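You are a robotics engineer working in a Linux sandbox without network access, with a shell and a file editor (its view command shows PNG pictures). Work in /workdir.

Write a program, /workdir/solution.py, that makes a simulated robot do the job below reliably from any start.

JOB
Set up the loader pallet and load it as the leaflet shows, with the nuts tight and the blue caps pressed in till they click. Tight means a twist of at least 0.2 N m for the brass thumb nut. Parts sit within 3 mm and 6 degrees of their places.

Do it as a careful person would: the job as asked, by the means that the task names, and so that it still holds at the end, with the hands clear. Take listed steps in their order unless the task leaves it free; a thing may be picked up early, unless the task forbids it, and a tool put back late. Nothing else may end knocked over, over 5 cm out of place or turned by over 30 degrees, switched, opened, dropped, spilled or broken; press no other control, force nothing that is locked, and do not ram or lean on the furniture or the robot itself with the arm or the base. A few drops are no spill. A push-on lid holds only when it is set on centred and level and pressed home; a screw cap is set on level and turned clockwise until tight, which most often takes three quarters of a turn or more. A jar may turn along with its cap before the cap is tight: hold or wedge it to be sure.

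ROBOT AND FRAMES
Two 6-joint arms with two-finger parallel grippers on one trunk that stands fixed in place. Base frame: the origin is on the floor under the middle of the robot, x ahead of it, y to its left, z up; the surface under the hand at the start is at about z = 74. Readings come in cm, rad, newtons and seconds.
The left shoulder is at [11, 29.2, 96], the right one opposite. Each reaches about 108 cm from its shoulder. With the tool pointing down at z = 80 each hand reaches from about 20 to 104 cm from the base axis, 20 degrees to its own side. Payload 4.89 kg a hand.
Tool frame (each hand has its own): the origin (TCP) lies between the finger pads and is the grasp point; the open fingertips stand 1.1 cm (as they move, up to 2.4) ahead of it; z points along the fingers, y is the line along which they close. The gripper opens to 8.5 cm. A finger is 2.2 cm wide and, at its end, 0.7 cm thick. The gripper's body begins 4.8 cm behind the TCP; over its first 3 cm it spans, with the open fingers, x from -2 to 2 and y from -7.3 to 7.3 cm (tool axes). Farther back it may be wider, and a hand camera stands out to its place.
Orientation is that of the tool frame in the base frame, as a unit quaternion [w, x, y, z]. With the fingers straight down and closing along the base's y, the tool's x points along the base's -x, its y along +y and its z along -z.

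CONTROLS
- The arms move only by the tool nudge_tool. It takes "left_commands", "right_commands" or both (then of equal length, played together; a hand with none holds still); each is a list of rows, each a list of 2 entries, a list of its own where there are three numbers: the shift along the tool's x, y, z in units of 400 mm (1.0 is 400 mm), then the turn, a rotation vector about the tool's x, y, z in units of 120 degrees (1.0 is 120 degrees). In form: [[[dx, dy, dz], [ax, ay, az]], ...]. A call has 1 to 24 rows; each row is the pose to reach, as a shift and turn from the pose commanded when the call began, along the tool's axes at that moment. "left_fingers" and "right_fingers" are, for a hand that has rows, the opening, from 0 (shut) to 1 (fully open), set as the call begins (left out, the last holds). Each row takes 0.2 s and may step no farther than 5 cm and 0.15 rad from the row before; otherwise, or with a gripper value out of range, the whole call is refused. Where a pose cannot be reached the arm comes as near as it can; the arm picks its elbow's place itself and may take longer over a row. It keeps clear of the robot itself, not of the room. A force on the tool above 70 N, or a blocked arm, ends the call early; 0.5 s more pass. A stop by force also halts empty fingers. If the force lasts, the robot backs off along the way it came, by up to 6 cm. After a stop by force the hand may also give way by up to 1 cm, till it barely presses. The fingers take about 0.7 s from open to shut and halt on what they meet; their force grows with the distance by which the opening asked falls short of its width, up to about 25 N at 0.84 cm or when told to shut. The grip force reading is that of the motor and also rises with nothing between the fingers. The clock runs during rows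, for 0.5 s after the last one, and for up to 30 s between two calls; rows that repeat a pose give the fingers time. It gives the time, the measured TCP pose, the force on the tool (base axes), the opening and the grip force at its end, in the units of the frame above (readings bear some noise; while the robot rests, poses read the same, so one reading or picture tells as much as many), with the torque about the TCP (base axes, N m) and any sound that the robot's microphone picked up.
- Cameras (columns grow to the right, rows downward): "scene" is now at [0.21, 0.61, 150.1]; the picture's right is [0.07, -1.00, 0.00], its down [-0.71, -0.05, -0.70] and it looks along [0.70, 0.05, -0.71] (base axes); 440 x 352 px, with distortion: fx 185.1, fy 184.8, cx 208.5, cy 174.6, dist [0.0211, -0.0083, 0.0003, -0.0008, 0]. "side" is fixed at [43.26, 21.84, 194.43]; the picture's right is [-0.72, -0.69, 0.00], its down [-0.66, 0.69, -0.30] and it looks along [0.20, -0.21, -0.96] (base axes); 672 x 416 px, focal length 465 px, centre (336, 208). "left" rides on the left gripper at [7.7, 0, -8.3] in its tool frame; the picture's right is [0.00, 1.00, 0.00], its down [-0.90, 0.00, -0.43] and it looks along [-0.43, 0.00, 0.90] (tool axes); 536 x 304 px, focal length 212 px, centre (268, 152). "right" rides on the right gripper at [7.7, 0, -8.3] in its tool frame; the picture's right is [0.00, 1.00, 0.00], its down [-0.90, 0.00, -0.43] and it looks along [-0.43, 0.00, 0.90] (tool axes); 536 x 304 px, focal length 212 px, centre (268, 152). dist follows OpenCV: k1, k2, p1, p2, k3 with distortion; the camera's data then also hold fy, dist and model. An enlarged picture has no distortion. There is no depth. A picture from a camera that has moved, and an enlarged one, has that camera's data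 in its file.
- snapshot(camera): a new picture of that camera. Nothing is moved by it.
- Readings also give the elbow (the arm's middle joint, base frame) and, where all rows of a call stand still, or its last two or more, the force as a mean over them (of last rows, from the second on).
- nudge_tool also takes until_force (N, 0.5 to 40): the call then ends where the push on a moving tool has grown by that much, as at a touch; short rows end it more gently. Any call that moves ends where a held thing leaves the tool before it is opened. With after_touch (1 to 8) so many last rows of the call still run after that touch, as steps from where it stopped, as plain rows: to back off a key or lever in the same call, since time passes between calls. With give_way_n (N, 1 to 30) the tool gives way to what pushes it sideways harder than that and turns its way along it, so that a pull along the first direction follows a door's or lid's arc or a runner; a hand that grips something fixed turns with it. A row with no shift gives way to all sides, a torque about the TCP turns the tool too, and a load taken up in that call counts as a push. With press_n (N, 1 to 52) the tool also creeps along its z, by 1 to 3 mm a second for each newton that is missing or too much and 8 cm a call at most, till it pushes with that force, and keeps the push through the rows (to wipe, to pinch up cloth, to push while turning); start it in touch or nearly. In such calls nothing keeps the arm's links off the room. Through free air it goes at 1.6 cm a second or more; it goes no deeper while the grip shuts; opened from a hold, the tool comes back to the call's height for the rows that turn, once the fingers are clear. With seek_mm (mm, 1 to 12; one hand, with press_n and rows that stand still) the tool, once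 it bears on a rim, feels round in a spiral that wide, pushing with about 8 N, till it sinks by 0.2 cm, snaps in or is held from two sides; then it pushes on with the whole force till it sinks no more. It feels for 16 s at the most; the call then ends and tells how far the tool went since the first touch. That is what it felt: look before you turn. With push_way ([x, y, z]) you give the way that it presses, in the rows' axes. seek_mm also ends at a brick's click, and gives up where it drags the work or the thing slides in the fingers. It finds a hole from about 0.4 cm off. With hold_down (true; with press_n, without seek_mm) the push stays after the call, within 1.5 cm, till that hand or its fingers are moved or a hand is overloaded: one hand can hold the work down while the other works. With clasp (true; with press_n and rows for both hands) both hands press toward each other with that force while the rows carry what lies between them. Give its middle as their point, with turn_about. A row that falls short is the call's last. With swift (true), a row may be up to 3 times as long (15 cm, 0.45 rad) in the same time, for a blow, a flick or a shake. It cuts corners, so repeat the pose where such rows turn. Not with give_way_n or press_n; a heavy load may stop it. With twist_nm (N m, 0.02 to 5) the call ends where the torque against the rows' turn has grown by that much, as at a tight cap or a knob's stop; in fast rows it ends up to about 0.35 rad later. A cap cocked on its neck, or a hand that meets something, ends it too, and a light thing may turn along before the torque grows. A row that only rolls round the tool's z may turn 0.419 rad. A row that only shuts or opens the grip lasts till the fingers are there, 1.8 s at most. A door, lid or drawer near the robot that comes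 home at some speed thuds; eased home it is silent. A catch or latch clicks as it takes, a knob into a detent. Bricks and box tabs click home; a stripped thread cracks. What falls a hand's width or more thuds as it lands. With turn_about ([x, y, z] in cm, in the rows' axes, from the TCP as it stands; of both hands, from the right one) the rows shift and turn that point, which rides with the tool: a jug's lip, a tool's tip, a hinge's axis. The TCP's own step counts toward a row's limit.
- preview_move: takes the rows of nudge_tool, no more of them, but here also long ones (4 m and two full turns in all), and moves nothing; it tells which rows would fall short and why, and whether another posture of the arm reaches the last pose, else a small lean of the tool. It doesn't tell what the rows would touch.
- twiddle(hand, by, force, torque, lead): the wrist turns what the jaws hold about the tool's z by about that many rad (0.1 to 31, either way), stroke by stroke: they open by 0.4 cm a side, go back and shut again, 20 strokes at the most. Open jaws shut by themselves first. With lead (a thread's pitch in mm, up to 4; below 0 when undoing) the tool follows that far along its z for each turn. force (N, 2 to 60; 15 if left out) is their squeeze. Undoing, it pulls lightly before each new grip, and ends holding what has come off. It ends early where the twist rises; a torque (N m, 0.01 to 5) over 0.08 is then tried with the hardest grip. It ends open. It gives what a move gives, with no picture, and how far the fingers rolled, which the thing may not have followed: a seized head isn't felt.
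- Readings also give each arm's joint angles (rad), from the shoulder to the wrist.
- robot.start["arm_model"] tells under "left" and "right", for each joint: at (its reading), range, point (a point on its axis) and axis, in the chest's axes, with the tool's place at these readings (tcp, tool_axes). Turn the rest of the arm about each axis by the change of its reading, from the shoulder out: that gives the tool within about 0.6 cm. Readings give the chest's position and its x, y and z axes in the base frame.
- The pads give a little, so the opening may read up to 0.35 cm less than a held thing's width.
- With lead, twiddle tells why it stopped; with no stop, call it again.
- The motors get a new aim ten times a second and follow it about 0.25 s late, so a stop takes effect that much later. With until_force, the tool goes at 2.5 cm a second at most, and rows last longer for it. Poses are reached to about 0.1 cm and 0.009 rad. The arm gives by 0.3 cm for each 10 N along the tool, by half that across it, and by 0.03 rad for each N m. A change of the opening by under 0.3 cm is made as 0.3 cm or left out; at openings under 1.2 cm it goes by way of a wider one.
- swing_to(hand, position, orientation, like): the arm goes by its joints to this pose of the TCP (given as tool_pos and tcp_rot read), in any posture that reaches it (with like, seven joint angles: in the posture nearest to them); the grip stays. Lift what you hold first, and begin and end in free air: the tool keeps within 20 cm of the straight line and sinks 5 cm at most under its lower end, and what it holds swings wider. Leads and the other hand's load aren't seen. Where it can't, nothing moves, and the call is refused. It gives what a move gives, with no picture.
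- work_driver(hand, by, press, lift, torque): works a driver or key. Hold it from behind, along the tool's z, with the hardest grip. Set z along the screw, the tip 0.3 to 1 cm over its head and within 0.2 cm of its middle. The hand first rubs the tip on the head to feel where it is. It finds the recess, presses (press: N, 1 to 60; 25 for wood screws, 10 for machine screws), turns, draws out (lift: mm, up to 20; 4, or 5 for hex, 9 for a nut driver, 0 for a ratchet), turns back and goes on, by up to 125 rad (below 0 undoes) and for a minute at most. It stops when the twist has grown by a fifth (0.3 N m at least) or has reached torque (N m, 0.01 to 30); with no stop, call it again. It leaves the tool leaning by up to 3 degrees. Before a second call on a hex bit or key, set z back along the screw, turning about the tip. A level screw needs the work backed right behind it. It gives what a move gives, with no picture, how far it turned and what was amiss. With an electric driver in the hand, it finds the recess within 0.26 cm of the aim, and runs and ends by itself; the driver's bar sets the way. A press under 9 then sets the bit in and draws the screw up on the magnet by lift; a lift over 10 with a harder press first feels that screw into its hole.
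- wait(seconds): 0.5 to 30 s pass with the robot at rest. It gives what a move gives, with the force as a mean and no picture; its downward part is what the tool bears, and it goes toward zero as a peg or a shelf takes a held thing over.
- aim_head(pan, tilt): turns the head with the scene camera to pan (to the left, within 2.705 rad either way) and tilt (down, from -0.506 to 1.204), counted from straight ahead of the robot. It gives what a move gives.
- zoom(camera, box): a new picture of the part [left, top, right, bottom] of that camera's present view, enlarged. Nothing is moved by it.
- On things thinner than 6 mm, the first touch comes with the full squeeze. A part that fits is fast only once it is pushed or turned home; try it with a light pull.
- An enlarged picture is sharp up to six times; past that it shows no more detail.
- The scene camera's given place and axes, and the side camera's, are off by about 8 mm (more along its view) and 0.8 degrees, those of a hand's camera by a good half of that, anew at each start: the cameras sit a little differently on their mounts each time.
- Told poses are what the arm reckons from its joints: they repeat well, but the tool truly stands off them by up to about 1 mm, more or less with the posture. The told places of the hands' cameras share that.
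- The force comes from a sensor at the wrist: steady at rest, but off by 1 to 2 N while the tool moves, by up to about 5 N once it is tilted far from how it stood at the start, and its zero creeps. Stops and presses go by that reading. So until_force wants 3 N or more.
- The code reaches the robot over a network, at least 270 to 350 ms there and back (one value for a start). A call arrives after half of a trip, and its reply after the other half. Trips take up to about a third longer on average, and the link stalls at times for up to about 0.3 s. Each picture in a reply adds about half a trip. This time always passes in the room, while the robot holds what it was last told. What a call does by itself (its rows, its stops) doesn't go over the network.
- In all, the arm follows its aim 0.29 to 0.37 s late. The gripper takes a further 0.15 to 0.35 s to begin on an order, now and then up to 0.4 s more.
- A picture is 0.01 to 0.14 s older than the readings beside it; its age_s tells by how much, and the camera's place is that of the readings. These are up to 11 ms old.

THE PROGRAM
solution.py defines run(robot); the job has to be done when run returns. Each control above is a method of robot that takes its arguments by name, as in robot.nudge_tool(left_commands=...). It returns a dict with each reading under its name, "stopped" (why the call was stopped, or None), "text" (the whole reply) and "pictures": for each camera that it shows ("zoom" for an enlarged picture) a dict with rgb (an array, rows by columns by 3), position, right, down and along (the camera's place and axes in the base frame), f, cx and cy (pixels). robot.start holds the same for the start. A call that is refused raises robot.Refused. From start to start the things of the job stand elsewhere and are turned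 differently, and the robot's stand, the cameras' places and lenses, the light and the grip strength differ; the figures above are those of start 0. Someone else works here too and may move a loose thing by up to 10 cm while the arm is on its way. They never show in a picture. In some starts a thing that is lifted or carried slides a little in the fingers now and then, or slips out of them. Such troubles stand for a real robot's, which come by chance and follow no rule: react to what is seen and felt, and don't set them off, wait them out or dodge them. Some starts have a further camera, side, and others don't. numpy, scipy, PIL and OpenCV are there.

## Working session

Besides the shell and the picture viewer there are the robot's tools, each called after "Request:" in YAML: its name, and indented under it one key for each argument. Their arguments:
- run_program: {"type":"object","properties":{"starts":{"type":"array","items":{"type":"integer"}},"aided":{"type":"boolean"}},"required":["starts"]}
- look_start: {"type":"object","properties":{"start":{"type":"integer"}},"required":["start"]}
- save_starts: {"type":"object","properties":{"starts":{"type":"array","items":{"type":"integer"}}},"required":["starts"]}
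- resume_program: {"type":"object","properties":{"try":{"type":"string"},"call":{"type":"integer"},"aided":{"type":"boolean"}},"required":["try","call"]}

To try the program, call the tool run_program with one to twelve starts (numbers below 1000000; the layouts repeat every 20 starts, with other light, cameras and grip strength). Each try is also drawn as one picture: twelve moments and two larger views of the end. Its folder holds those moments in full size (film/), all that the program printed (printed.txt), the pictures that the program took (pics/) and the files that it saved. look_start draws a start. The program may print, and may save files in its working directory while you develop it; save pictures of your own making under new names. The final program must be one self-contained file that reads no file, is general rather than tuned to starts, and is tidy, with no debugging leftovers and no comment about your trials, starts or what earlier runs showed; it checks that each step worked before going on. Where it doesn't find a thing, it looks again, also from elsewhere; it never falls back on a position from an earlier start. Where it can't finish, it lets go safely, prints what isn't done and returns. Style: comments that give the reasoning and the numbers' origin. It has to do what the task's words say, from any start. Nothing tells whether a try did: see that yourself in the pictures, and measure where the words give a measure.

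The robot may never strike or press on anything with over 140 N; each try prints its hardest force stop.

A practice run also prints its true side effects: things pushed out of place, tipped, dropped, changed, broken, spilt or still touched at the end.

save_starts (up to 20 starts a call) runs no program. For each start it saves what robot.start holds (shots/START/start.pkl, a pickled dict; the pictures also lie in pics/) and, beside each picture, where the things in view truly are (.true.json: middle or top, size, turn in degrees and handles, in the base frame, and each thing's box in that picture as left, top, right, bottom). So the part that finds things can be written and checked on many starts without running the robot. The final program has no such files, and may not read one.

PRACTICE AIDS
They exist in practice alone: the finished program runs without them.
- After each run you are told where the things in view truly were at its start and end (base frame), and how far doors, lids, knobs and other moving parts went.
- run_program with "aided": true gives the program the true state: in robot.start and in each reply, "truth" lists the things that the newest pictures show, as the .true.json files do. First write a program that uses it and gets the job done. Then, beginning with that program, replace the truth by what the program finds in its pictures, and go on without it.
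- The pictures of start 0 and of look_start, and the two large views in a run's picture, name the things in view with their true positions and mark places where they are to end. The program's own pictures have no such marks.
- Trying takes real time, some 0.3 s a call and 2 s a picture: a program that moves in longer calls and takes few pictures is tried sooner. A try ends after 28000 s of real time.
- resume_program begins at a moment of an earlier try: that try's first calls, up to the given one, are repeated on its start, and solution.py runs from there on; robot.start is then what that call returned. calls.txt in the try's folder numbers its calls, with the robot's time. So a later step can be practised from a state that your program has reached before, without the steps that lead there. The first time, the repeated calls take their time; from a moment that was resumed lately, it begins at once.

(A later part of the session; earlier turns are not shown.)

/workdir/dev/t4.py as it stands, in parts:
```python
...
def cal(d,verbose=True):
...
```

```bash
cd /workdir && cat src/d_scene.py src/e_job.py
```

```text
# ------------------------------------------------------------------- scene

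class Thing:
    def __init__(self, kind, pose, placed=False):
        self.kind, self.shape, self.pose, self.placed = kind, SHAPES[kind], pose, placed
        self.detail = 0.0    # pixels to a cm in the view that gave the pose

    @property
    def points(self):
        return apply(self.pose, self.shape.skin)

    @property
    def middle(self):
        return spot(self.pose, self.shape.middle)


def tints(colours):
    """Warmth (red over blue) and greenness, as logarithms: the same at any exposure."""
    r, g, b = np.moveaxis(np.log(colours + 6.0), -1, 0)
    return np.stack([r - b, g - (r + b) / 2], -1)


def find_pallet(view):
    """The dark plate with the ring on its right, anywhere that both arms can work; or None."""
    ground, z = Ground((25, -60), (125, 60), 0.4), TABLE_Z + PALLET_THICK
    slab = SHAPES['pallet'].solids[0]
    field = ground.field(view, z, 0.5, np.ones(view.image.shape[:2], np.float32))
    scores, yaws = ground.match_turning(field, slab.rim, slab.rim_directions, span(0.72, 0.04) - np.pi / 2)
    for cell in ground.peaks(scores, 0.45, 2):
        pose = frame((*ground.points[cell], z), yaws[cell] * UP)
        inner, outer = (np.median(sample(view.image, view.project(apply(pose, at_height(slab.rim * k, 0)))))
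                        for k in (0.7, 1.25))
        if inner < 0.7 * outer:    # the leaflet has much the same outline, but is white
            return refine([view], SHAPES['pallet'], pose, [1, 1, FIXED, FIXED, FIXED, 0.05], 0.8)
    return None


def find_furniture(view, pallet):
    """The leaflet, which stands behind the pallet, and the yellow bin beside it."""
    def best(view, kind, nominal, half, yaws):
        pose, _ = view.search(SHAPES[kind], shifts(pallet @ frame(nominal), half, 1.0, yaws), 1.0)
        return Thing(kind, refine([view], SHAPES[kind], pose, [1, 1, FIXED, FIXED, FIXED, 0.05], 1.0), True)

    warmth = tints(view.image)[..., 0]
    yellow = view.repainted(200.0 * (warmth > np.median(warmth) + 0.7))
    return [best(view, 'leaflet', (0, 22, -PALLET_THICK), 20, span(0.27, 0.045)),
            best(yellow, 'bin', (-45, 28, -PALLET_THICK), 20, span(0.2, 0.1))]


def calibrate(arm, views, pallet):
    """Finds how the arm's camera sits, and the pallet with it, from views all round the pallet.

    The camera's error turns with the hand while the pallet stays, which tells them apart.
    """
    shape = SHAPES['pallet']
    spread = np.array([0.5, 0.5, 0.5, 0.01, 0.01, 0.01, 3, 3, 0.1, FIXED, FIXED, 0.05])

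    def relatives(x):
        return [invert(view.tool @ varied(CAMERA_MOUNT, x[:6])) @ varied(pallet, x[6:]) for view in views]

    # First each view by itself, as the errors are wider than the edges are apart.
    marks, seen = at_height(STUDS + [(RING_X, 0), (0, 0)], 1.0), []
    for view in views:
        pose, _ = view.search(shape, shifts(pallet, 4.2, 0.3, span(0.04, 0.02)), 0.3)
        relative = view.relative(refine([view], shape, pose, [1, 1, 0.3, FIXED, FIXED, 0.03], 0.5))
        seen.append((apply(relative, marks), view.shows(apply(relative, marks))))

    def misfit(x):
        errors = [(apply(relative, marks) - points)[shown].ravel() for relative, (points, shown) in zip(relatives(x), seen)]
        return np.concatenate(errors), 30.0

    x = np.zeros(12)
    for tolerance in (2, 0.5, 0.2):
        x = solve(misfit, x, spread, tolerance)
    for reach in (0.4, 0.15):
        x = fit(views, shape, relatives, spread, reach, x)
    arm.mount = varied(CAMERA_MOUNT, x[:6])
    return varied(pallet, x[6:])


class Bench:
    """What is known to stand on the table."""

    def __init__(self, pallet, furniture):
        self.pallet, self.furniture, self.things = Thing('pallet', pallet, True), furniture, []

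    def at(self, x, y, z):
        return spot(self.pallet.pose, (x, y, z))

    def obstacles(self, without=()):
        things = [thing for thing in [self.pallet, *self.furniture, *self.things] if thing not in without]
        return np.vstack([thing.points for thing in things])

    def ceiling(self):
        """A height that clears every part, also a hub or blank that has not been seen yet."""
        return max([TABLE_Z + 7.3] + [thing.points[:, 2].max() for thing in self.things]) + 1.7


# --------------------------------------------------------------------- job

class Job:
    def __init__(self, robot):
        self.robot = robot
        self.arms = [Arm(robot, 'left'), Arm(robot, 'right')]
        self.bench = None

    # ---- getting about

    def parking(self, arm):
        return frame((42, 56 * arm.side, 108)) @ DOWN

    def park(self, arm):
        if length(arm.aim[:3, 3] - self.parking(arm)[:3, 3]) > 1:
            self.travel(arm, self.parking(arm))

    def aloft(self, arm, pose, opening, extra=0.0):
        """The pose, raised till the fingers and their load clear all parts."""
        lowest = apply(pose, np.vstack([lattice(*box.T) for box in hand_boxes(opening)]))[:, 2].min()
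        if arm.held:
            lowest = min(lowest, apply(pose @ arm.hold, arm.held.shape.skin)[:, 2].min())
        return arm.drawn_in(raised(pose, max(0, self.bench.ceiling() + extra - lowest)))

    def travel(self, arm, goal, opening=None):
        """Up, across and down to a pose; round the front of the leaflet and the bin if need be."""
        for other in self.arms:
            if other is not arm and length(goal[:3, 3] - self.parking(arm)[:3, 3]) > 1:
                self.park(other)
        width = max(arm.opening, opening or 0)
        furniture = np.vstack([thing.points for thing in self.bench.furniture])

        def gaps(poses):
            gap = arm.clearance(poses, width, furniture, 1.5)
            if arm.held:
                box = [(arm.held.shape.low, arm.held.shape.high)]
                gap = np.minimum(gap, box_clearance(poses @ arm.hold, box, furniture, 1.5))
            return gap

        ends = [self.aloft(arm, pose, width) for pose in (arm.aim, goal)]
        wanted = min(2.0, gaps(np.array(ends)).min() - 0.1)
        front = -self.bench.pallet.pose[:3, 1]
        detours = lattice([0, 8, 18], [0, 8, 18], [0, 8, 20])
        best, best_gap = None, -np.inf
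        for out, back, extra in sorted(detours, key=lambda d: d[0] + d[1] + 2 * d[2]):
            vias = [self.aloft(arm, frame(away * front) @ end, width, extra) for away, end in zip((out, back), ends)]
            across = arm.drawn_in(np.concatenate([straight(ends[0], vias[0])[:None if out + extra else 0],
                                                  arm.sweep(*vias),
                                                  straight(vias[1], ends[1])[:None if back + extra else 0]]))
            gap = gaps(across).min() if np.all(np.abs(arm.posture(across)[1]) < ROLL_LIMIT + 0.1) else -9
            if gap > best_gap:
                best, best_gap = across, gap
            if gap >= wanted:
                break
        if best_gap < min(wanted, 0.3):
            raise Trouble(f'no free way for the {arm.name} arm')
        # The arm lags 0.3 s, so each corner is held for a row lest it be cut.
        rise = [*straight(arm.aim, ends[0], 3.5), ends[0]] if ends[0][2, 3] > arm.aim[2, 3] + 0.2 else []
        fall = [ends[1], *straight(ends[1], goal, 3.0)] if ends[1][2, 3] > goal[2, 3] + 0.2 else []
        if not arm.follow(np.array([*rise, *best, *fall]), opening):
            arm.glide(goal)

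    # ---- looking

    def viewpoint(self, arm, target, distance, roll=None, slant=0.0):
        """A pose from which the arm's camera sees the target, and its cost.

        The target lies 0.24 rad above the line of sight, amid the part of the
        picture that the fingers leave free.
        """
        yaws, tilts = lattice(span(np.pi, np.pi / 12)[1:], np.radians([-22, -11, 0, 11, 22, 34])).T
        poses = spin(yaws) @ lean(tilts)
        poses[:, :3, 3] = target - spot(poses @ CAMERA_MOUNT, distance * unit(np.array([0, -0.24, 1])))
        poses = poses[arm.reaches(poses) & (poses[:, 2, 3] > self.bench.ceiling() + 2.5)]
        if not len(poses):
            return None, np.inf
        furniture = np.vstack([thing.points for thing in self.bench.furniture])
        spare, rolls, _, _ = arm.posture(poses)
        slants = np.arccos(unit((poses @ CAMERA_MOUNT)[:, :3, 3] - target)[:, 2])
        turning = 0.1 * np.abs(rolls - arm.posture(arm.aim)[1]) if roll is None else np.abs(rolls - roll)
        costs = np.abs(slants - slant) + turning + 0.1 * np.maximum(2 - spare, 0)
        costs[arm.clearance(poses, FULL_OPENING, furniture, 2.0) < 2.4] = np.inf
        return poses[costs.argmin()], costs.min()

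    def nearer_arm(self, point):
        return self.arms[0 if point[1] > 0 else 1]

    def find_bench(self):
        """Clears the head camera's view, and finds the pallet and the furniture in it."""
        for arm in self.arms:
            # The hands start above everything on the table.
            high = raised(arm.aim, max(0, 108 - arm.aim[2, 3]))
            arm.follow(np.concatenate([straight(arm.aim, high), arm.sweep(high, self.parking(arm))]), FULL_OPENING)
        width, height = self.robot.start['pictures']['scene']['rgb'].shape[1::-1]
        for pan, tilt, zoom in ((0, 0.76, 1.6), (0.2, 0.85, 1.3), (-0.2, 0.7, 1.3)):
            self.robot.aim_head(pan=pan, tilt=tilt)
            box = np.outer([1 - 1 / zoom, 1 + 1 / zoom], [width / 2, height / 2]).ravel().astype(int).tolist()
            view = View(self.robot.zoom(camera='scene', box=box)['pictures']['zoom'])
            pallet = find_pallet(view)
            if pallet is not None:
                self.bench = Bench(pallet, find_furniture(view, pallet))
                return
        raise Trouble('the pallet is not to be seen')

    def calibration_views(self, arm):
        end = self.bench.at(-arm.side * STUD_X + 1, 0, 2)
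        views = []
        for roll, slant in ((0, 0.5), (1.2, 0.0), (2.6, 0.4), (-1.0, 0.2), (-2.4, 0.0)):
            pose, cost = self.viewpoint(arm, end, 23, roll, slant)
            if np.isfinite(cost):
                self.travel(arm, pose, FULL_OPENING)
                views += [arm.view(end, 2)] + ([arm.view()] if abs(roll) > 2 or not roll else [])
        middle = self.bench.at(arm.side * 3, 0, 2)
        pose, cost = self.viewpoint(arm, middle, 26)
        if np.isfinite(cost):
            self.travel(arm, pose, FULL_OPENING)
            views += [arm.view(middle, 1.3)]
        return views

    def survey_views(self, arm, spots):
        for x, y in spots:
            target = self.bench.at(x, y, 0)
            pose, cost = self.viewpoint(arm, target, 36)
            if np.isfinite(cost):
                self.travel(arm, pose, FULL_OPENING)
                yield arm.view()
                yield arm.view(target, 2)


def run(robot):
    job = Job(robot)
    job.find_bench()
    for arm in job.arms:
        job.calibration_views(arm)
        s = -arm.side
        list(job.survey_views(arm, [(0, 12 * s), (23 * s, 12 * s), (46 * s, 12 * s), (46 * s, -12 * s), (23 * s, -12 * s)]))
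```

```bash
cd /workdir && for f in dev/mk.sh dev/tail.py dev/lib.py dev/show.py dev/t4.py dev/t3.py; do echo "#### $f"; cat $f; done; ls runs; ls runs/013_start1 | head -60; cat runs/013_start1/printed.txt | head -30
```

```text
#### dev/mk.sh
#!/bin/bash
cd /workdir; cat src/[a-z]_*.py > main.py
if [ "$1" = final ]; then cp main.py solution.py; else cat main.py dev/tail.py $1 > solution.py; fi
python3 -m py_compile solution.py
#### dev/tail.py


# ======== development hooks ========
import pickle as _pk, sys as _sys, time as _time, traceback as _tb
_n = [0]
_oi = View.__init__
def _vi(self, picture, arm=None):
    _oi(self, picture, arm)
    f = _sys._getframe(1)
    while f.f_code.co_name in ('view', '<listcomp>'): f = f.f_back
    self.tag = '%03d_%s' % (_n[0], f.f_code.co_name); _n[0] += 1
    d = dict(picture); d['png'] = cv2.imencode('.png', d.pop('rgb'))[1]
    if arm: d.update(arm=arm.name, pose=arm.pose, opening=arm.opening, mount=arm.mount, held=arm.held and arm.held.kind, hold=arm.hold)
    _pk.dump(d, open('v%s.pkl' % self.tag, 'wb'))
View.__init__ = _vi
_log = open('moves.txt', 'w')
_os = Arm.send
def _send(self, poses, opening=None, **o):
    r = _os(self, poses, opening, **o)
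    f = _sys._getframe(1); names = []
    while f and len(names) < 3 and f.f_code.co_name != 'run': names.append(f.f_code.co_name); f = f.f_back
    _log.write('%.1f %s %s rows %d op %s %s -> %s err %s roll %.2f F %s Mz %.2f w %.2f %s %s\n' % (r['t'], self.name[0], '<'.join(names), len(poses), opening, o or '', np.round(self.pose[:3, 3], 2).tolist(), np.round(self.pose[:3, 3] - poses[-1][:3, 3], 2).tolist(), self.posture(self.pose)[1], self.force.tolist(), self.twist, self.opening, (r['stopped'] or '')[:140], ' | '.join(l[:200] for l in r['text'].split('\n') if not l.startswith(('left', 'right', 't:', 'chest', 'head ', 'stopped')))))
    _log.flush(); _t[0] = r['t']
    return r
_t = [0]
Arm.send = _send
#### dev/lib.py
import pickle,glob,time,json,os,sys
exec(open('/workdir/main.py').read())
from PIL import Image
np.set_printoptions(suppress=True,precision=2,linewidth=220)
class FakeRobot:
    def __init__(s,n): s.start=pickle.load(open(f'/workdir/shots/{n%20}/start.pkl','rb'))
def load(f,arms):
    d=pickle.load(open(f,'rb')); d['rgb']=cv2.imdecode(d['png'],1); arm=None
    if 'arm' in d:
        arm=arms[d['arm']=='right']; arm.pose=d['pose']; arm.opening=d['opening']
    v=View(d,arm); v.d=d; v.tag=os.path.basename(f)[1:-4]; return v
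def overlay(v,items,scale=1,rot=True):
    im=cv2.resize(v.image.clip(0,255).astype(np.uint8),None,fx=scale,fy=scale,interpolation=cv2.INTER_CUBIC)
    for k,(kind,pose,*col) in enumerate(items):
        rel=v.relative(pose); p,d,_=v.edges(SHAPES[kind],rel)
        for x,y in (v.pixels(apply(rel,p))*scale).astype(int): im[y,x]=col[0] if col else (0,255,0)
    return np.ascontiguousarray(im[::-1,::-1] if rot and v.arm else im)
def mont(ims,cols,out='/tmp/a.png',labels=None):
    H=max(i.shape[0] for i in ims); W=max(i.shape[1] for i in ims); m=np.zeros((H*((len(ims)-1)//cols+1),W*cols,3),np.uint8)
    for k,i in enumerate(ims):
        y,x=k//cols*H,k%cols*W; m[y:y+i.shape[0],x:x+i.shape[1]]=i
        if labels: cv2.putText(m,str(labels[k]),(x+3,y+12),0,0.42,(255,0,255))
    Image.fromarray(m).save(out)
def truth(s): return json.load(open(f'/workdir/shots/{s%20}/pics/000_scene.true.json'))['things']
#### dev/show.py
from lib import *
d=sys.argv[1]; pat=sys.argv[2]; cols=int(sys.argv[3]) if len(sys.argv)>3 else 4
s=int(d.split('start')[1].strip('/')); r=FakeRobot(s); A=[Arm(r,'left'),Arm(r,'right')]
import re
vs=[load(f,A) for f in sorted(glob.glob(f'/workdir/runs/{d}/v*.pkl')) if re.search(pat,os.path.basename(f))]
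mont([overlay(v,[]) for v in vs],cols,labels=[v.tag for v in vs])
#### dev/t4.py
from lib import *
def cal(d,verbose=True):
    s=int(d.split('start')[1].strip('/')); r=FakeRobot(s); A=[Arm(r,'left'),Arm(r,'right')]
    vs=[load(f,A) for f in sorted(glob.glob(f'/workdir/runs/{d}/v*.pkl'))]
    P0=find_pallet(vs[0]); out=[]
    for a in A:
        V=[v for v in vs if v.arm is a and 'calib' in v.tag]; t=time.time()
        P=calibrate(a,V,P0); out.append((V,P))
        if verbose: print(s,a.name,np.round(P[:3,3],3),round(np.degrees(yaw_of(P)),3),'cam',(a.mount-CAMERA_MOUNT)[:3,3],np.degrees(turn_of(a.mount@invert(CAMERA_MOUNT))),np.array([v.score(SHAPES['pallet'],P)[0] for v in V]),round(time.time()-t,1))
    return A,vs,out
if __name__=='__main__':
  for d in sys.argv[1:]:
    A,vs,out=cal(d)
    for V,P in out:
        E=[]
        for v in V:
            for x,y in STUDS:
                S=P@frame((x,y,0))
                if v.score(SHAPES['stud'],S)[1]>0.9 and v.focal>250:
                    Q=refine([v],SHAPES['stud'],S,[.2,.2,FIXED,FIXED,FIXED,FIXED],0.15); E.append(spot(invert(S),Q[:3,3])[:2])
        print(' stud res mm',(np.array(E)*10).round(1).T)
  V,P=out[1]
  mont([overlay(v,[('pallet',P)],1.7) for v in (V[0],V[2],V[5],V[-1])],2)
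#### dev/t3.py
from lib import *
ims=[]
for s in range(20):
    r=FakeRobot(s); a=[Arm(r,'left'),Arm(r,'right')]
    if s<2:
        for x in a: print(x.upper,x.fore,x.offset,x.link,x.hand,x.posture(x.pose)[:3], r.start[x.name+'_joint angles'])
    v=View(r.start['pictures']['scene']); t=time.time(); P=find_pallet(v)
    if P is None: print(s,'none'); continue
    F=find_furniture(v,P); print(s,P[:2,3],[ (spot(invert(P),f.pose[:3,3])[:2],round(np.degrees(yaw_of(invert(P)@f.pose)))) for f in F],time.time()-t)
    ims.append(overlay(v,[('pallet',P)]+[(f.kind,f.pose) for f in F])[30:260])
mont(ims,4)
002_start0
003_start0
004_start3
005_start3
006_start0
006_start14
006_start16
006_start6
007_start3
008_start3
009_start3
010_start3
011_start3
012_start0
012_start15
013_start1
013_start11
013_start12
013_start13
013_start16
013_start19
013_start2
013_start5
013_start6
013_start7
013_start8
013_start9
calls.txt
film
film.png
moves.txt
pics
printed.txt
solution.py
v000_find_bench.pkl
v001_calibration_views.pkl
v002_calibration_views.pkl
v003_calibration_views.pkl
v004_calibration_views.pkl
v005_calibration_views.pkl
v006_calibration_views.pkl
v007_calibration_views.pkl
v008_calibration_views.pkl
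v009_calibration_views.pkl
v010_survey_views.pkl
v011_survey_views.pkl
v012_survey_views.pkl
v013_survey_views.pkl
v014_survey_views.pkl
v015_survey_views.pkl
v016_survey_views.pkl
v017_survey_views.pkl
v018_survey_views.pkl
v019_survey_views.pkl
v020_calibration_views.pkl
v021_calibration_views.pkl
v022_calibration_views.pkl
v023_calibration_views.pkl
v024_calibration_views.pkl
v025_calibration_views.pkl
v026_calibration_views.pkl
v027_calibration_views.pkl
v028_calibration_views.pkl
v029_survey_views.pkl
v030_survey_views.pkl
v031_survey_views.pkl
v032_survey_views.pkl
v033_survey_views.pkl
v034_survey_views.pkl
v035_survey_views.pkl
v036_survey_views.pkl
v037_survey_views.pkl
v038_survey_views.pkl
```

View /workdir/start0/pics/000_scene.png

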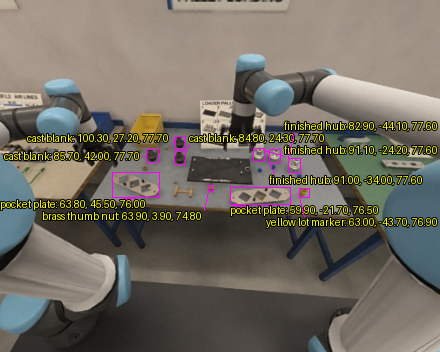

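```bash
cd /workdir/dev && python3 show.py 012_start0 'v0(1[0-9]|29|3[0-8])_survey' 4 && python3 -c "
from PIL import Image; print(Image.open('/tmp/a.png').size)"
```

```text
(2144, 1520)
```

View /tmp/a.png

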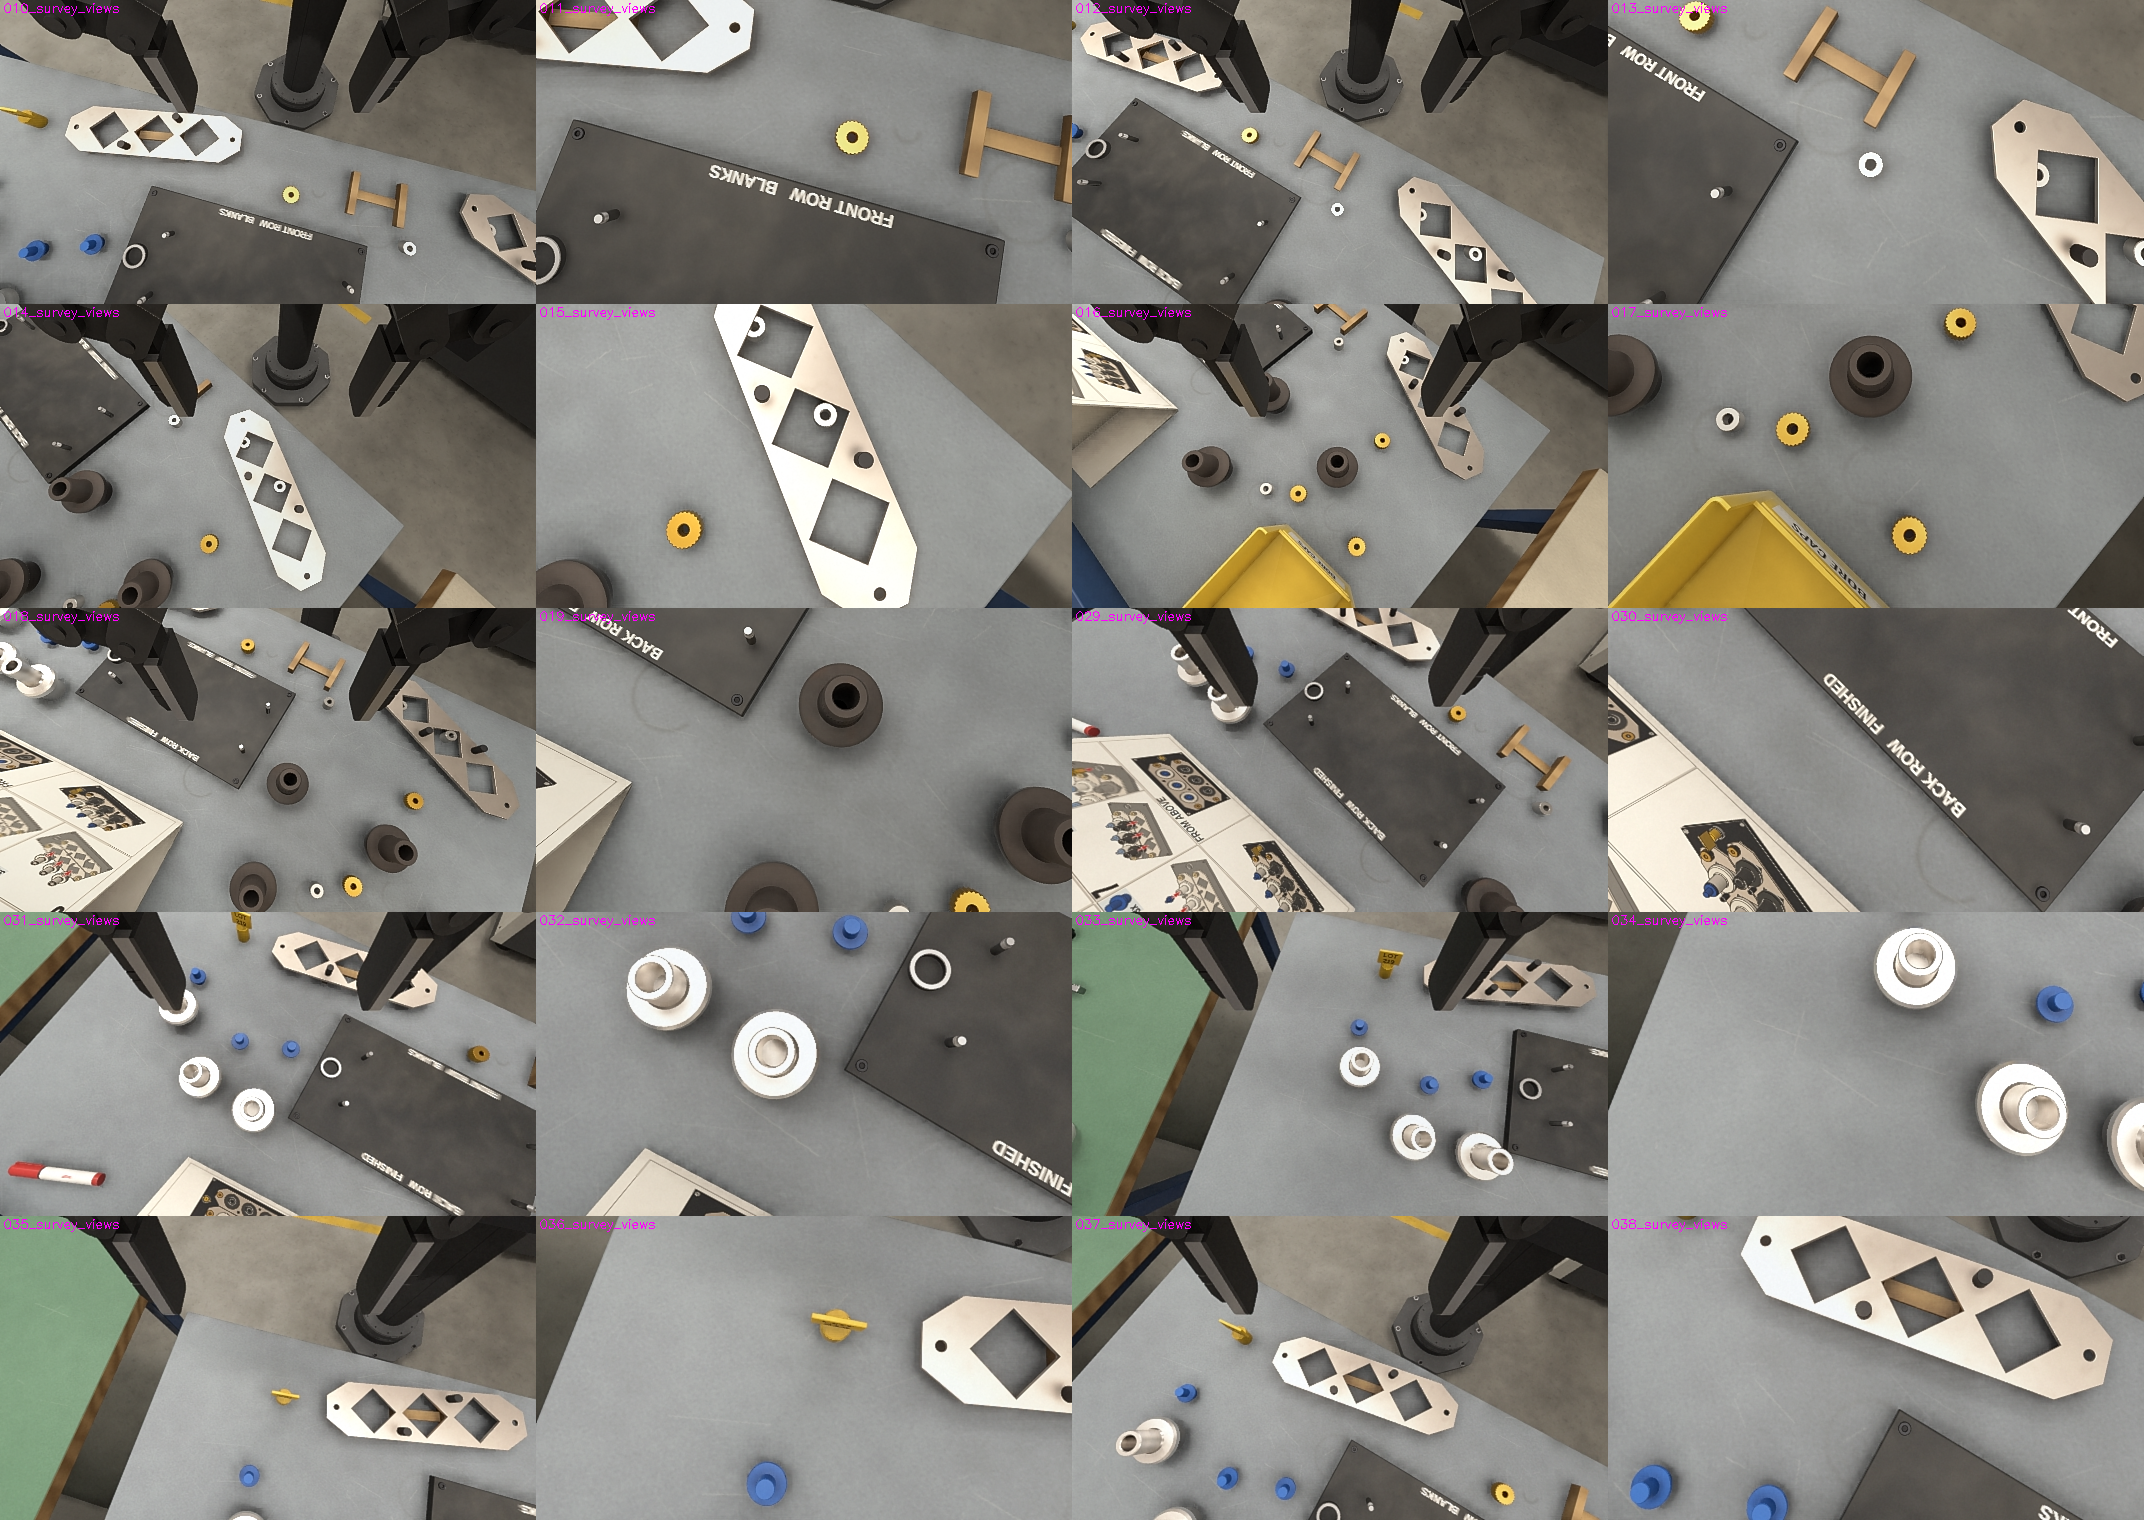

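```bash
cd /workdir/dev && cat > t5.py <<'E'
from t4 import *
for d in sys.argv[1:]: cal(d)
E
(python3 t5.py 012_start0 012_start15 013_start1 013_start2 013_start5 013_start6 013_start7 > /tmp/o1 &  python3 t5.py 013_start8 013_start9 013_start11 013_start12 013_start13 013_start16 013_start19 > /tmp/o2; wait); cat /tmp/o1 /tmp/o2; python3 show.py 012_start0 'v02[0-8]_cal' 3
```

```text
0 left [78.89  1.04 75.16] -90.214 cam [-0.04  0.34  0.18] [ 0.2  -0.13  0.34] [0.66 0.71 0.71 0.78 0.82 0.68 0.77 0.83 0.88] 7.3
0 right [79.5   0.95 75.25] -91.276 cam [ 0.31 -0.06 -0.07] [-0.22  0.07  0.07] [0.38 0.33 0.33 0.31 0.34 0.29 0.3  0.35 0.08] 7.2
15 left [78.92 -9.03 75.06] -89.992 cam [-0.29  0.36 -0.43] [ 0.2   0.1  -0.36] [0.64 0.64 0.65 0.76 0.78 0.73 0.74 0.81 0.86] 7.3
15 right [78.93 -9.02 75.07] -89.989 cam [ 0.38  0.27 -0.53] [-0.22  0.    0.43] [0.77 0.67 0.88 0.82 0.74 0.84 0.88 0.88 0.84] 6.5
1 left [69.   -4.03 75.16] -90.003 cam [0.26 0.51 0.32] [-0.4   0.22  0.69] [0.73 0.65 0.81 0.81 0.8  0.76 0.78 0.82 0.86] 6.1
1 right [69.08 -4.08 75.2 ] -90.116 cam [-0.45  0.11  1.15] [ 0.04 -0.1  -0.33] [0.77 0.63 0.8  0.81 0.73 0.83 0.8  0.84 0.75] 5.7
2 left [74.08 -3.92 75.17] -89.877 cam [ 0.04 -0.11  0.69] [0.11 0.07 0.35] [0.69 0.66 0.73 0.76 0.8  0.76 0.75 0.83 0.87] 7.1
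2 right [74.07 -3.94 75.21] -90.004 cam [ 0.09 -0.37  1.13] [-0.16  0.07  0.36] [0.77 0.68 0.86 0.84 0.78 0.86 0.87 0.88 0.81] 6.9
5 left [79.    0.98 75.19] -89.938 cam [-0.49 -0.37  0.67] [-0.31  0.08 -0.  ] [0.73 0.7  0.75 0.77 0.79 0.77 0.73 0.84 0.88] 5.9
5 right [79.01  1.02 75.11] -90.041 cam [-0.36 -0.02  0.97] [ 0.82  0.14 -0.47] [0.8  0.69 0.85 0.84 0.79 0.88 0.86 0.88 0.84] 7.2
6 left [79.02 -3.97 75.19] -89.944 cam [ 0.17 -0.44 -0.15] [ 0.55  0.28 -0.38] [0.74 0.69 0.79 0.8  0.78 0.76 0.78 0.82 0.86] 7.0
6 right [78.99 -3.97 75.05] -90.054 cam [-0.26  0.03 -0.03] [0.42 0.07 0.3 ] [0.83 0.77 0.85 0.87 0.76 0.85 0.87 0.88 0.86] 7.4
7 left [ 68.99 -13.97  75.14] -90.032 cam [ 0.07 -0.52 -0.21] [-0.36 -0.43  0.64] [0.67 0.63 0.78 0.79 0.74 0.71 0.78 0.81 0.79] 7.8
7 right [ 69.06 -13.94  75.19] -89.872 cam [ 0.04  0.53 -0.06] [-0.5  -0.15 -0.12] [0.79 0.72 0.86 0.85 0.75 0.83 0.87 0.88 0.87] 6.1
8 left [79.02 -8.97 75.03] -89.805 cam [ 0.08 -0.24  0.07] [ 0.1  -0.57 -0.16] [0.75 0.62 0.74 0.8  0.78 0.75 0.72 0.81 0.84] 7.3
8 right [79.03 -8.98 75.21] -90.007 cam [0.02 0.22 0.16] [ 0.07 -0.22  0.03] [0.75 0.66 0.84 0.82 0.73 0.81 0.82 0.82 0.8 ] 6.8
9 left [58.94 -9.06 75.14] -90.045 cam [-0.02 -0.16 -0.42] [-0.05 -0.31 -0.34] [0.67 0.55 0.68 0.77 0.73 0.64 0.69 0.67 0.73] 7.0
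9 right [58.98 -8.92 75.12] -89.909 cam [ 0.11 -0.18  0.07] [-0.02  0.28  0.04] [0.77 0.7  0.81 0.77 0.68 0.79 0.8  0.74 0.64] 6.1
11 left [64.   -3.96 75.17] -89.78 cam [ 0.21 -0.17  0.09] [-0.06 -0.34  0.1 ] [0.55 0.59 0.45 0.76 0.67 0.74 0.76 0.75 0.7 ] 5.6
11 right [64.01 -4.   75.17] -90.045 cam [0.53 0.32 0.14] [ 0.08 -0.35 -0.03] [0.76 0.62 0.86 0.8  0.64 0.83 0.84 0.8  0.68] 5.9
12 left [69.04 -8.93 75.11] -89.977 cam [-0.09 -0.34  0.33] [ 0.15 -0.06 -0.  ] [0.74 0.66 0.7  0.74 0.79 0.78 0.7  0.75 0.81] 5.5
12 right [68.98 -8.98 75.06] -89.956 cam [ 0.25 -0.04 -0.05] [-0.75  0.17  0.1 ] [0.78 0.69 0.86 0.82 0.76 0.85 0.87 0.86 0.73] 5.5
13 left [68.99  0.96 75.18] -90.078 cam [-0.56 -0.27  0.9 ] [-0.03 -0.14 -0.1 ] [0.68 0.57 0.75 0.77 0.74 0.67 0.74 0.73 0.78] 5.6
13 right [68.96  0.97 75.13] -89.92 cam [ 0.26  0.2  -0.52] [ 0.34 -0.49 -0.58] [0.75 0.6  0.84 0.85 0.65 0.77 0.86 0.86 0.76] 5.8
16 left [ 58.97 -13.99  75.22] -90.0 cam [-0.5  -0.43  0.4 ] [-0.06 -0.16  0.04] [0.79 0.58 0.74 0.74 0.73 0.77 0.74 0.77 0.85] 5.8
16 right [ 58.97 -13.98  75.24] -89.82 cam [-0.2   0.08 -0.04] [ 0.19 -0.01 -0.5 ] [0.77 0.7  0.82 0.84 0.68 0.84 0.86 0.86 0.8 ] 6.2
19 left [63.99 -3.99 75.24] -90.039 cam [-0.6  -0.06  0.6 ] [ 0.23  0.02 -0.02] [0.75 0.71 0.77 0.78 0.73 0.79 0.78 0.82 0.84] 7.1
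19 right [63.96 -3.99 75.19] -89.966 cam [-0.62 -0.33  0.4 ] [-0.19 -0.61 -0.15] [0.83 0.75 0.85 0.85 0.75 0.88 0.84 0.86 0.86] 8.1
```

View /tmp/a.png

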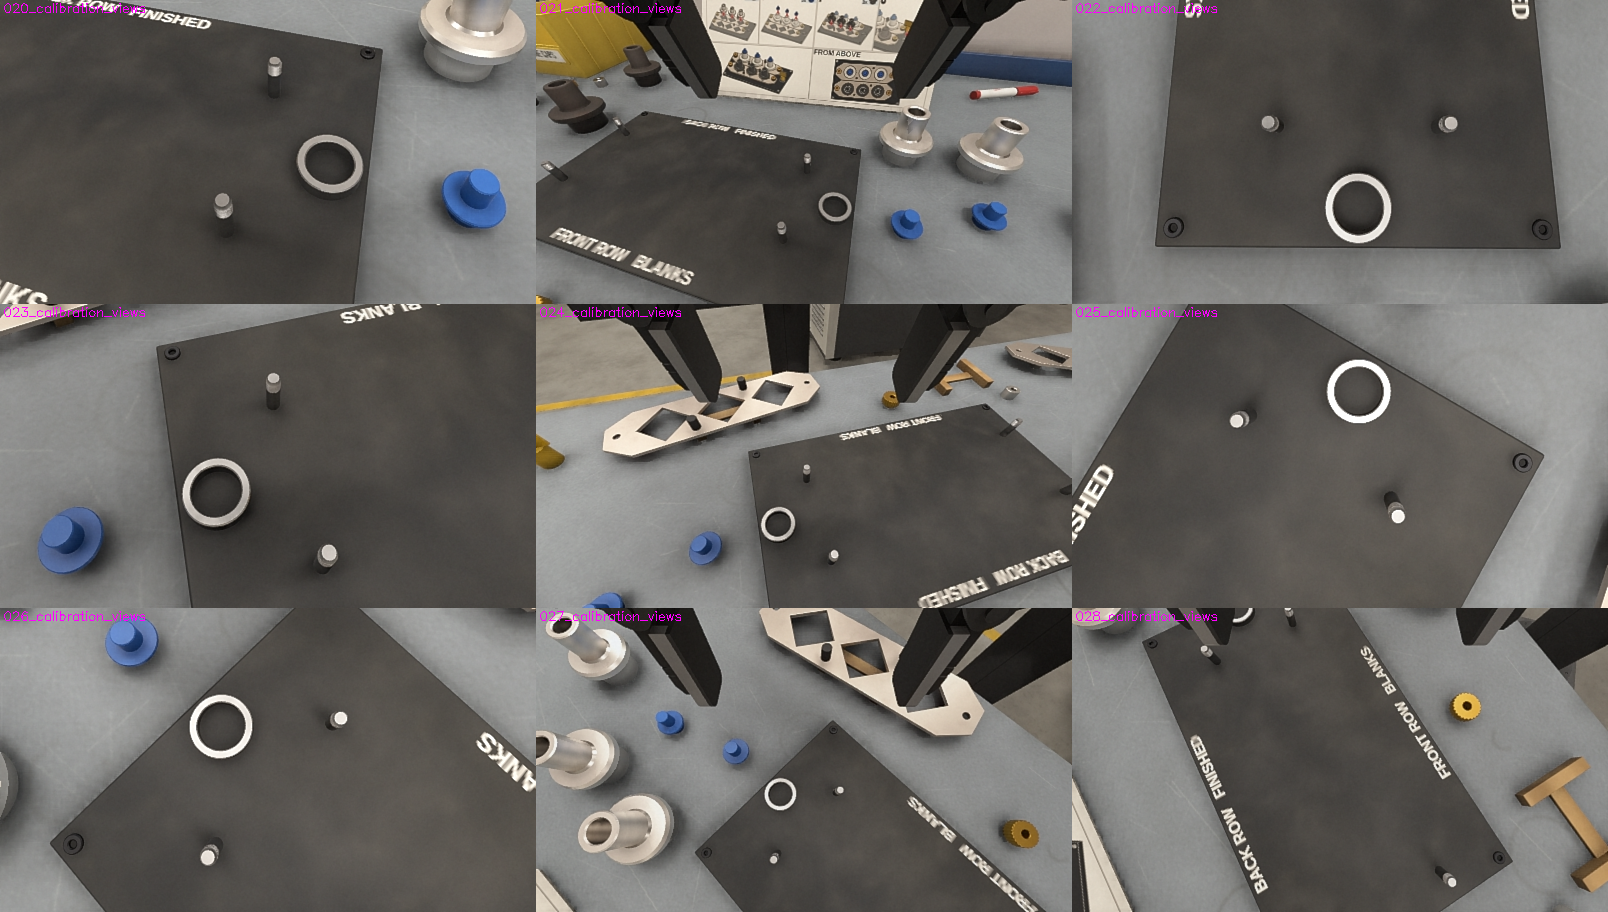

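```bash
cd /workdir && ls runs/013_start1/pics | wc -l; ls runs/013_start1/pics | head -8; head -12 runs/013_start1/calls.txt | cut -c1-200; wc -l runs/013_start1/calls.txt; cat runs/013_start1/moves.txt | cut -c1-220 | head -20
```

```text
86
000_left.json
000_left.png
000_right.json
000_right.png
000_scene.json
000_scene.png
000_side.json
000_side.png
1 2.3 s nudge_tool
2 5.7 s nudge_tool
3 7.0 s aim_head
4 7.3 s zoom
5 12.4 s nudge_tool
6 12.7 s zoom
7 13.1 s snapshot
8 16.5 s nudge_tool
9 16.8 s zoom
10 19.9 s nudge_tool
11 20.2 s zoom
12 20.6 s snapshot
67 runs/013_start1/calls.txt
2.3 l follow<find_bench rows 7 op 8.5  -> [42.02, 55.99, 108.03] err [0.02, -0.01, 0.03] roll -0.73 F [-0.4, 0.4, -0.3] Mz -0.01 w 8.50  
5.7 r follow<find_bench rows 12 op 8.5  -> [41.93, -55.95, 107.96] err [-0.07, 0.05, -0.04] roll 0.73 F [0.4, 0.0, -0.4] Mz 0.01 w 8.50  
12.4 l follow<travel<calibration_views rows 13 op 8.5  -> [64.58, 9.62, 91.33] err [-0.09, 0.0, -0.14] roll 0.05 F [0.2, 0.8, 0.2] Mz -0.05 w 8.50  
16.5 l follow<travel<calibration_views rows 11 op 8.5  -> [69.98, 13.79, 90.55] err [-0.01, 0.02, -0.04] roll 1.20 F [-1.0, 0.3, 0.1] Mz 0.00 w 8.50  
19.9 l follow<travel<calibration_views rows 10 op 8.5  -> [67.06, 9.1, 91.74] err [-0.03, 0.05, 0.04] roll 2.69 F [-0.1, 0.6, -0.2] Mz 0.02 w 8.50  
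24.6 l follow<travel<calibration_views rows 14 op 8.5  -> [67.5, 7.59, 91.61] err [-0.03, 0.05, 0.05] roll 0.79 F [-0.3, 0.2, 0.4] Mz 0.01 w 8.50  
28.1 l follow<travel<calibration_views rows 13 op 8.5  -> [67.97, 6.14, 91.4] err [0.02, 0.02, -0.01] roll -0.97 F [-0.2, 0.2, 0.0] Mz 0.00 w 8.50  
32.0 l follow<travel<calibration_views rows 12 op 8.5  -> [61.79, 7.48, 90.61] err [-0.02, -0.01, 0.02] roll -2.49 F [0.1, -0.3, -0.1] Mz 0.01 w 8.50  
34.7 l follow<travel<calibration_views rows 4 op 8.5  -> [61.67, -6.9, 93.59] err [-0.02, -0.04, 0.0] roll -2.58 F [-0.1, 1.0, -0.1] Mz -0.03 w 8.50  
37.0 l follow<travel<survey_views rows 4 op 8.5  -> [49.9, -3.84, 101.55] err [0.04, 0.04, -0.04] roll -2.51 F [0.1, -0.1, -0.3] Mz 0.00 w 8.50  
39.8 l follow<travel<survey_views rows 5 op 8.5  -> [49.98, 17.77, 101.59] err [-0.03, 0.04, 0.0] roll -2.61 F [0.3, 0.3, -0.5] Mz 0.01 w 8.50  
42.7 l follow<travel<survey_views rows 5 op 8.5  -> [51.33, 38.31, 101.59] err [-0.03, -0.02, 0.0] roll -2.52 F [-0.3, -0.1, -0.1] Mz 0.00 w 8.50  
45.7 l follow<travel<survey_views rows 6 op 8.5  -> [75.37, 38.37, 101.59] err [0.01, -0.0, 0.0] roll -2.46 F [-0.9, 0.2, -0.1] Mz -0.01 w 8.50  
48.6 l follow<travel<survey_views rows 5 op 8.5  -> [74.55, 16.51, 101.58] err [0.01, 0.03, -0.01] roll -2.41 F [0.1, 0.2, -0.3] Mz 0.00 w 8.50  
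54.3 l follow<travel<park rows 19 op None  -> [42.01, 56.03, 107.79] err [0.01, 0.03, -0.21] roll -0.73 F [-0.2, -0.4, -0.2] Mz 0.00 w 8.50  
57.5 r follow<travel<calibration_views rows 11 op 8.5  -> [67.44, -18.69, 91.55] err [0.05, -0.07, -0.15] roll 0.11 F [0.4, 0.0, 0.4] Mz 0.02 w 8.50  
61.4 r follow<travel<calibration_views rows 10 op 8.5  -> [67.28, -13.13, 90.56] err [0.04, -0.05, -0.03] roll 1.26 F [-0.1, -0.1, -0.6] Mz 0.02 w 8.50  
64.4 r follow<travel<calibration_views rows 8 op 8.5  -> [67.13, -18.58, 91.7] err [0.03, 0.0, -0.0] roll 2.51 F [0.2, 0.1, -0.1] Mz 0.01 w 8.50  
69.0 r follow<travel<calibration_views rows 14 op 8.5  -> [69.23, -22.24, 90.46] err [-0.03, -0.01, 0.01] roll 0.72 F [0.2, 0.5, -0.3] Mz 0.00 w 8.50  
72.6 r follow<travel<calibration_views rows 13 op 8.5  -> [71.23, -25.61, 89.31] err [-0.02, 0.01, 0.03] roll -0.94 F [1.0, 0.2, 0.2] Mz 0.04 w 8.50  
```

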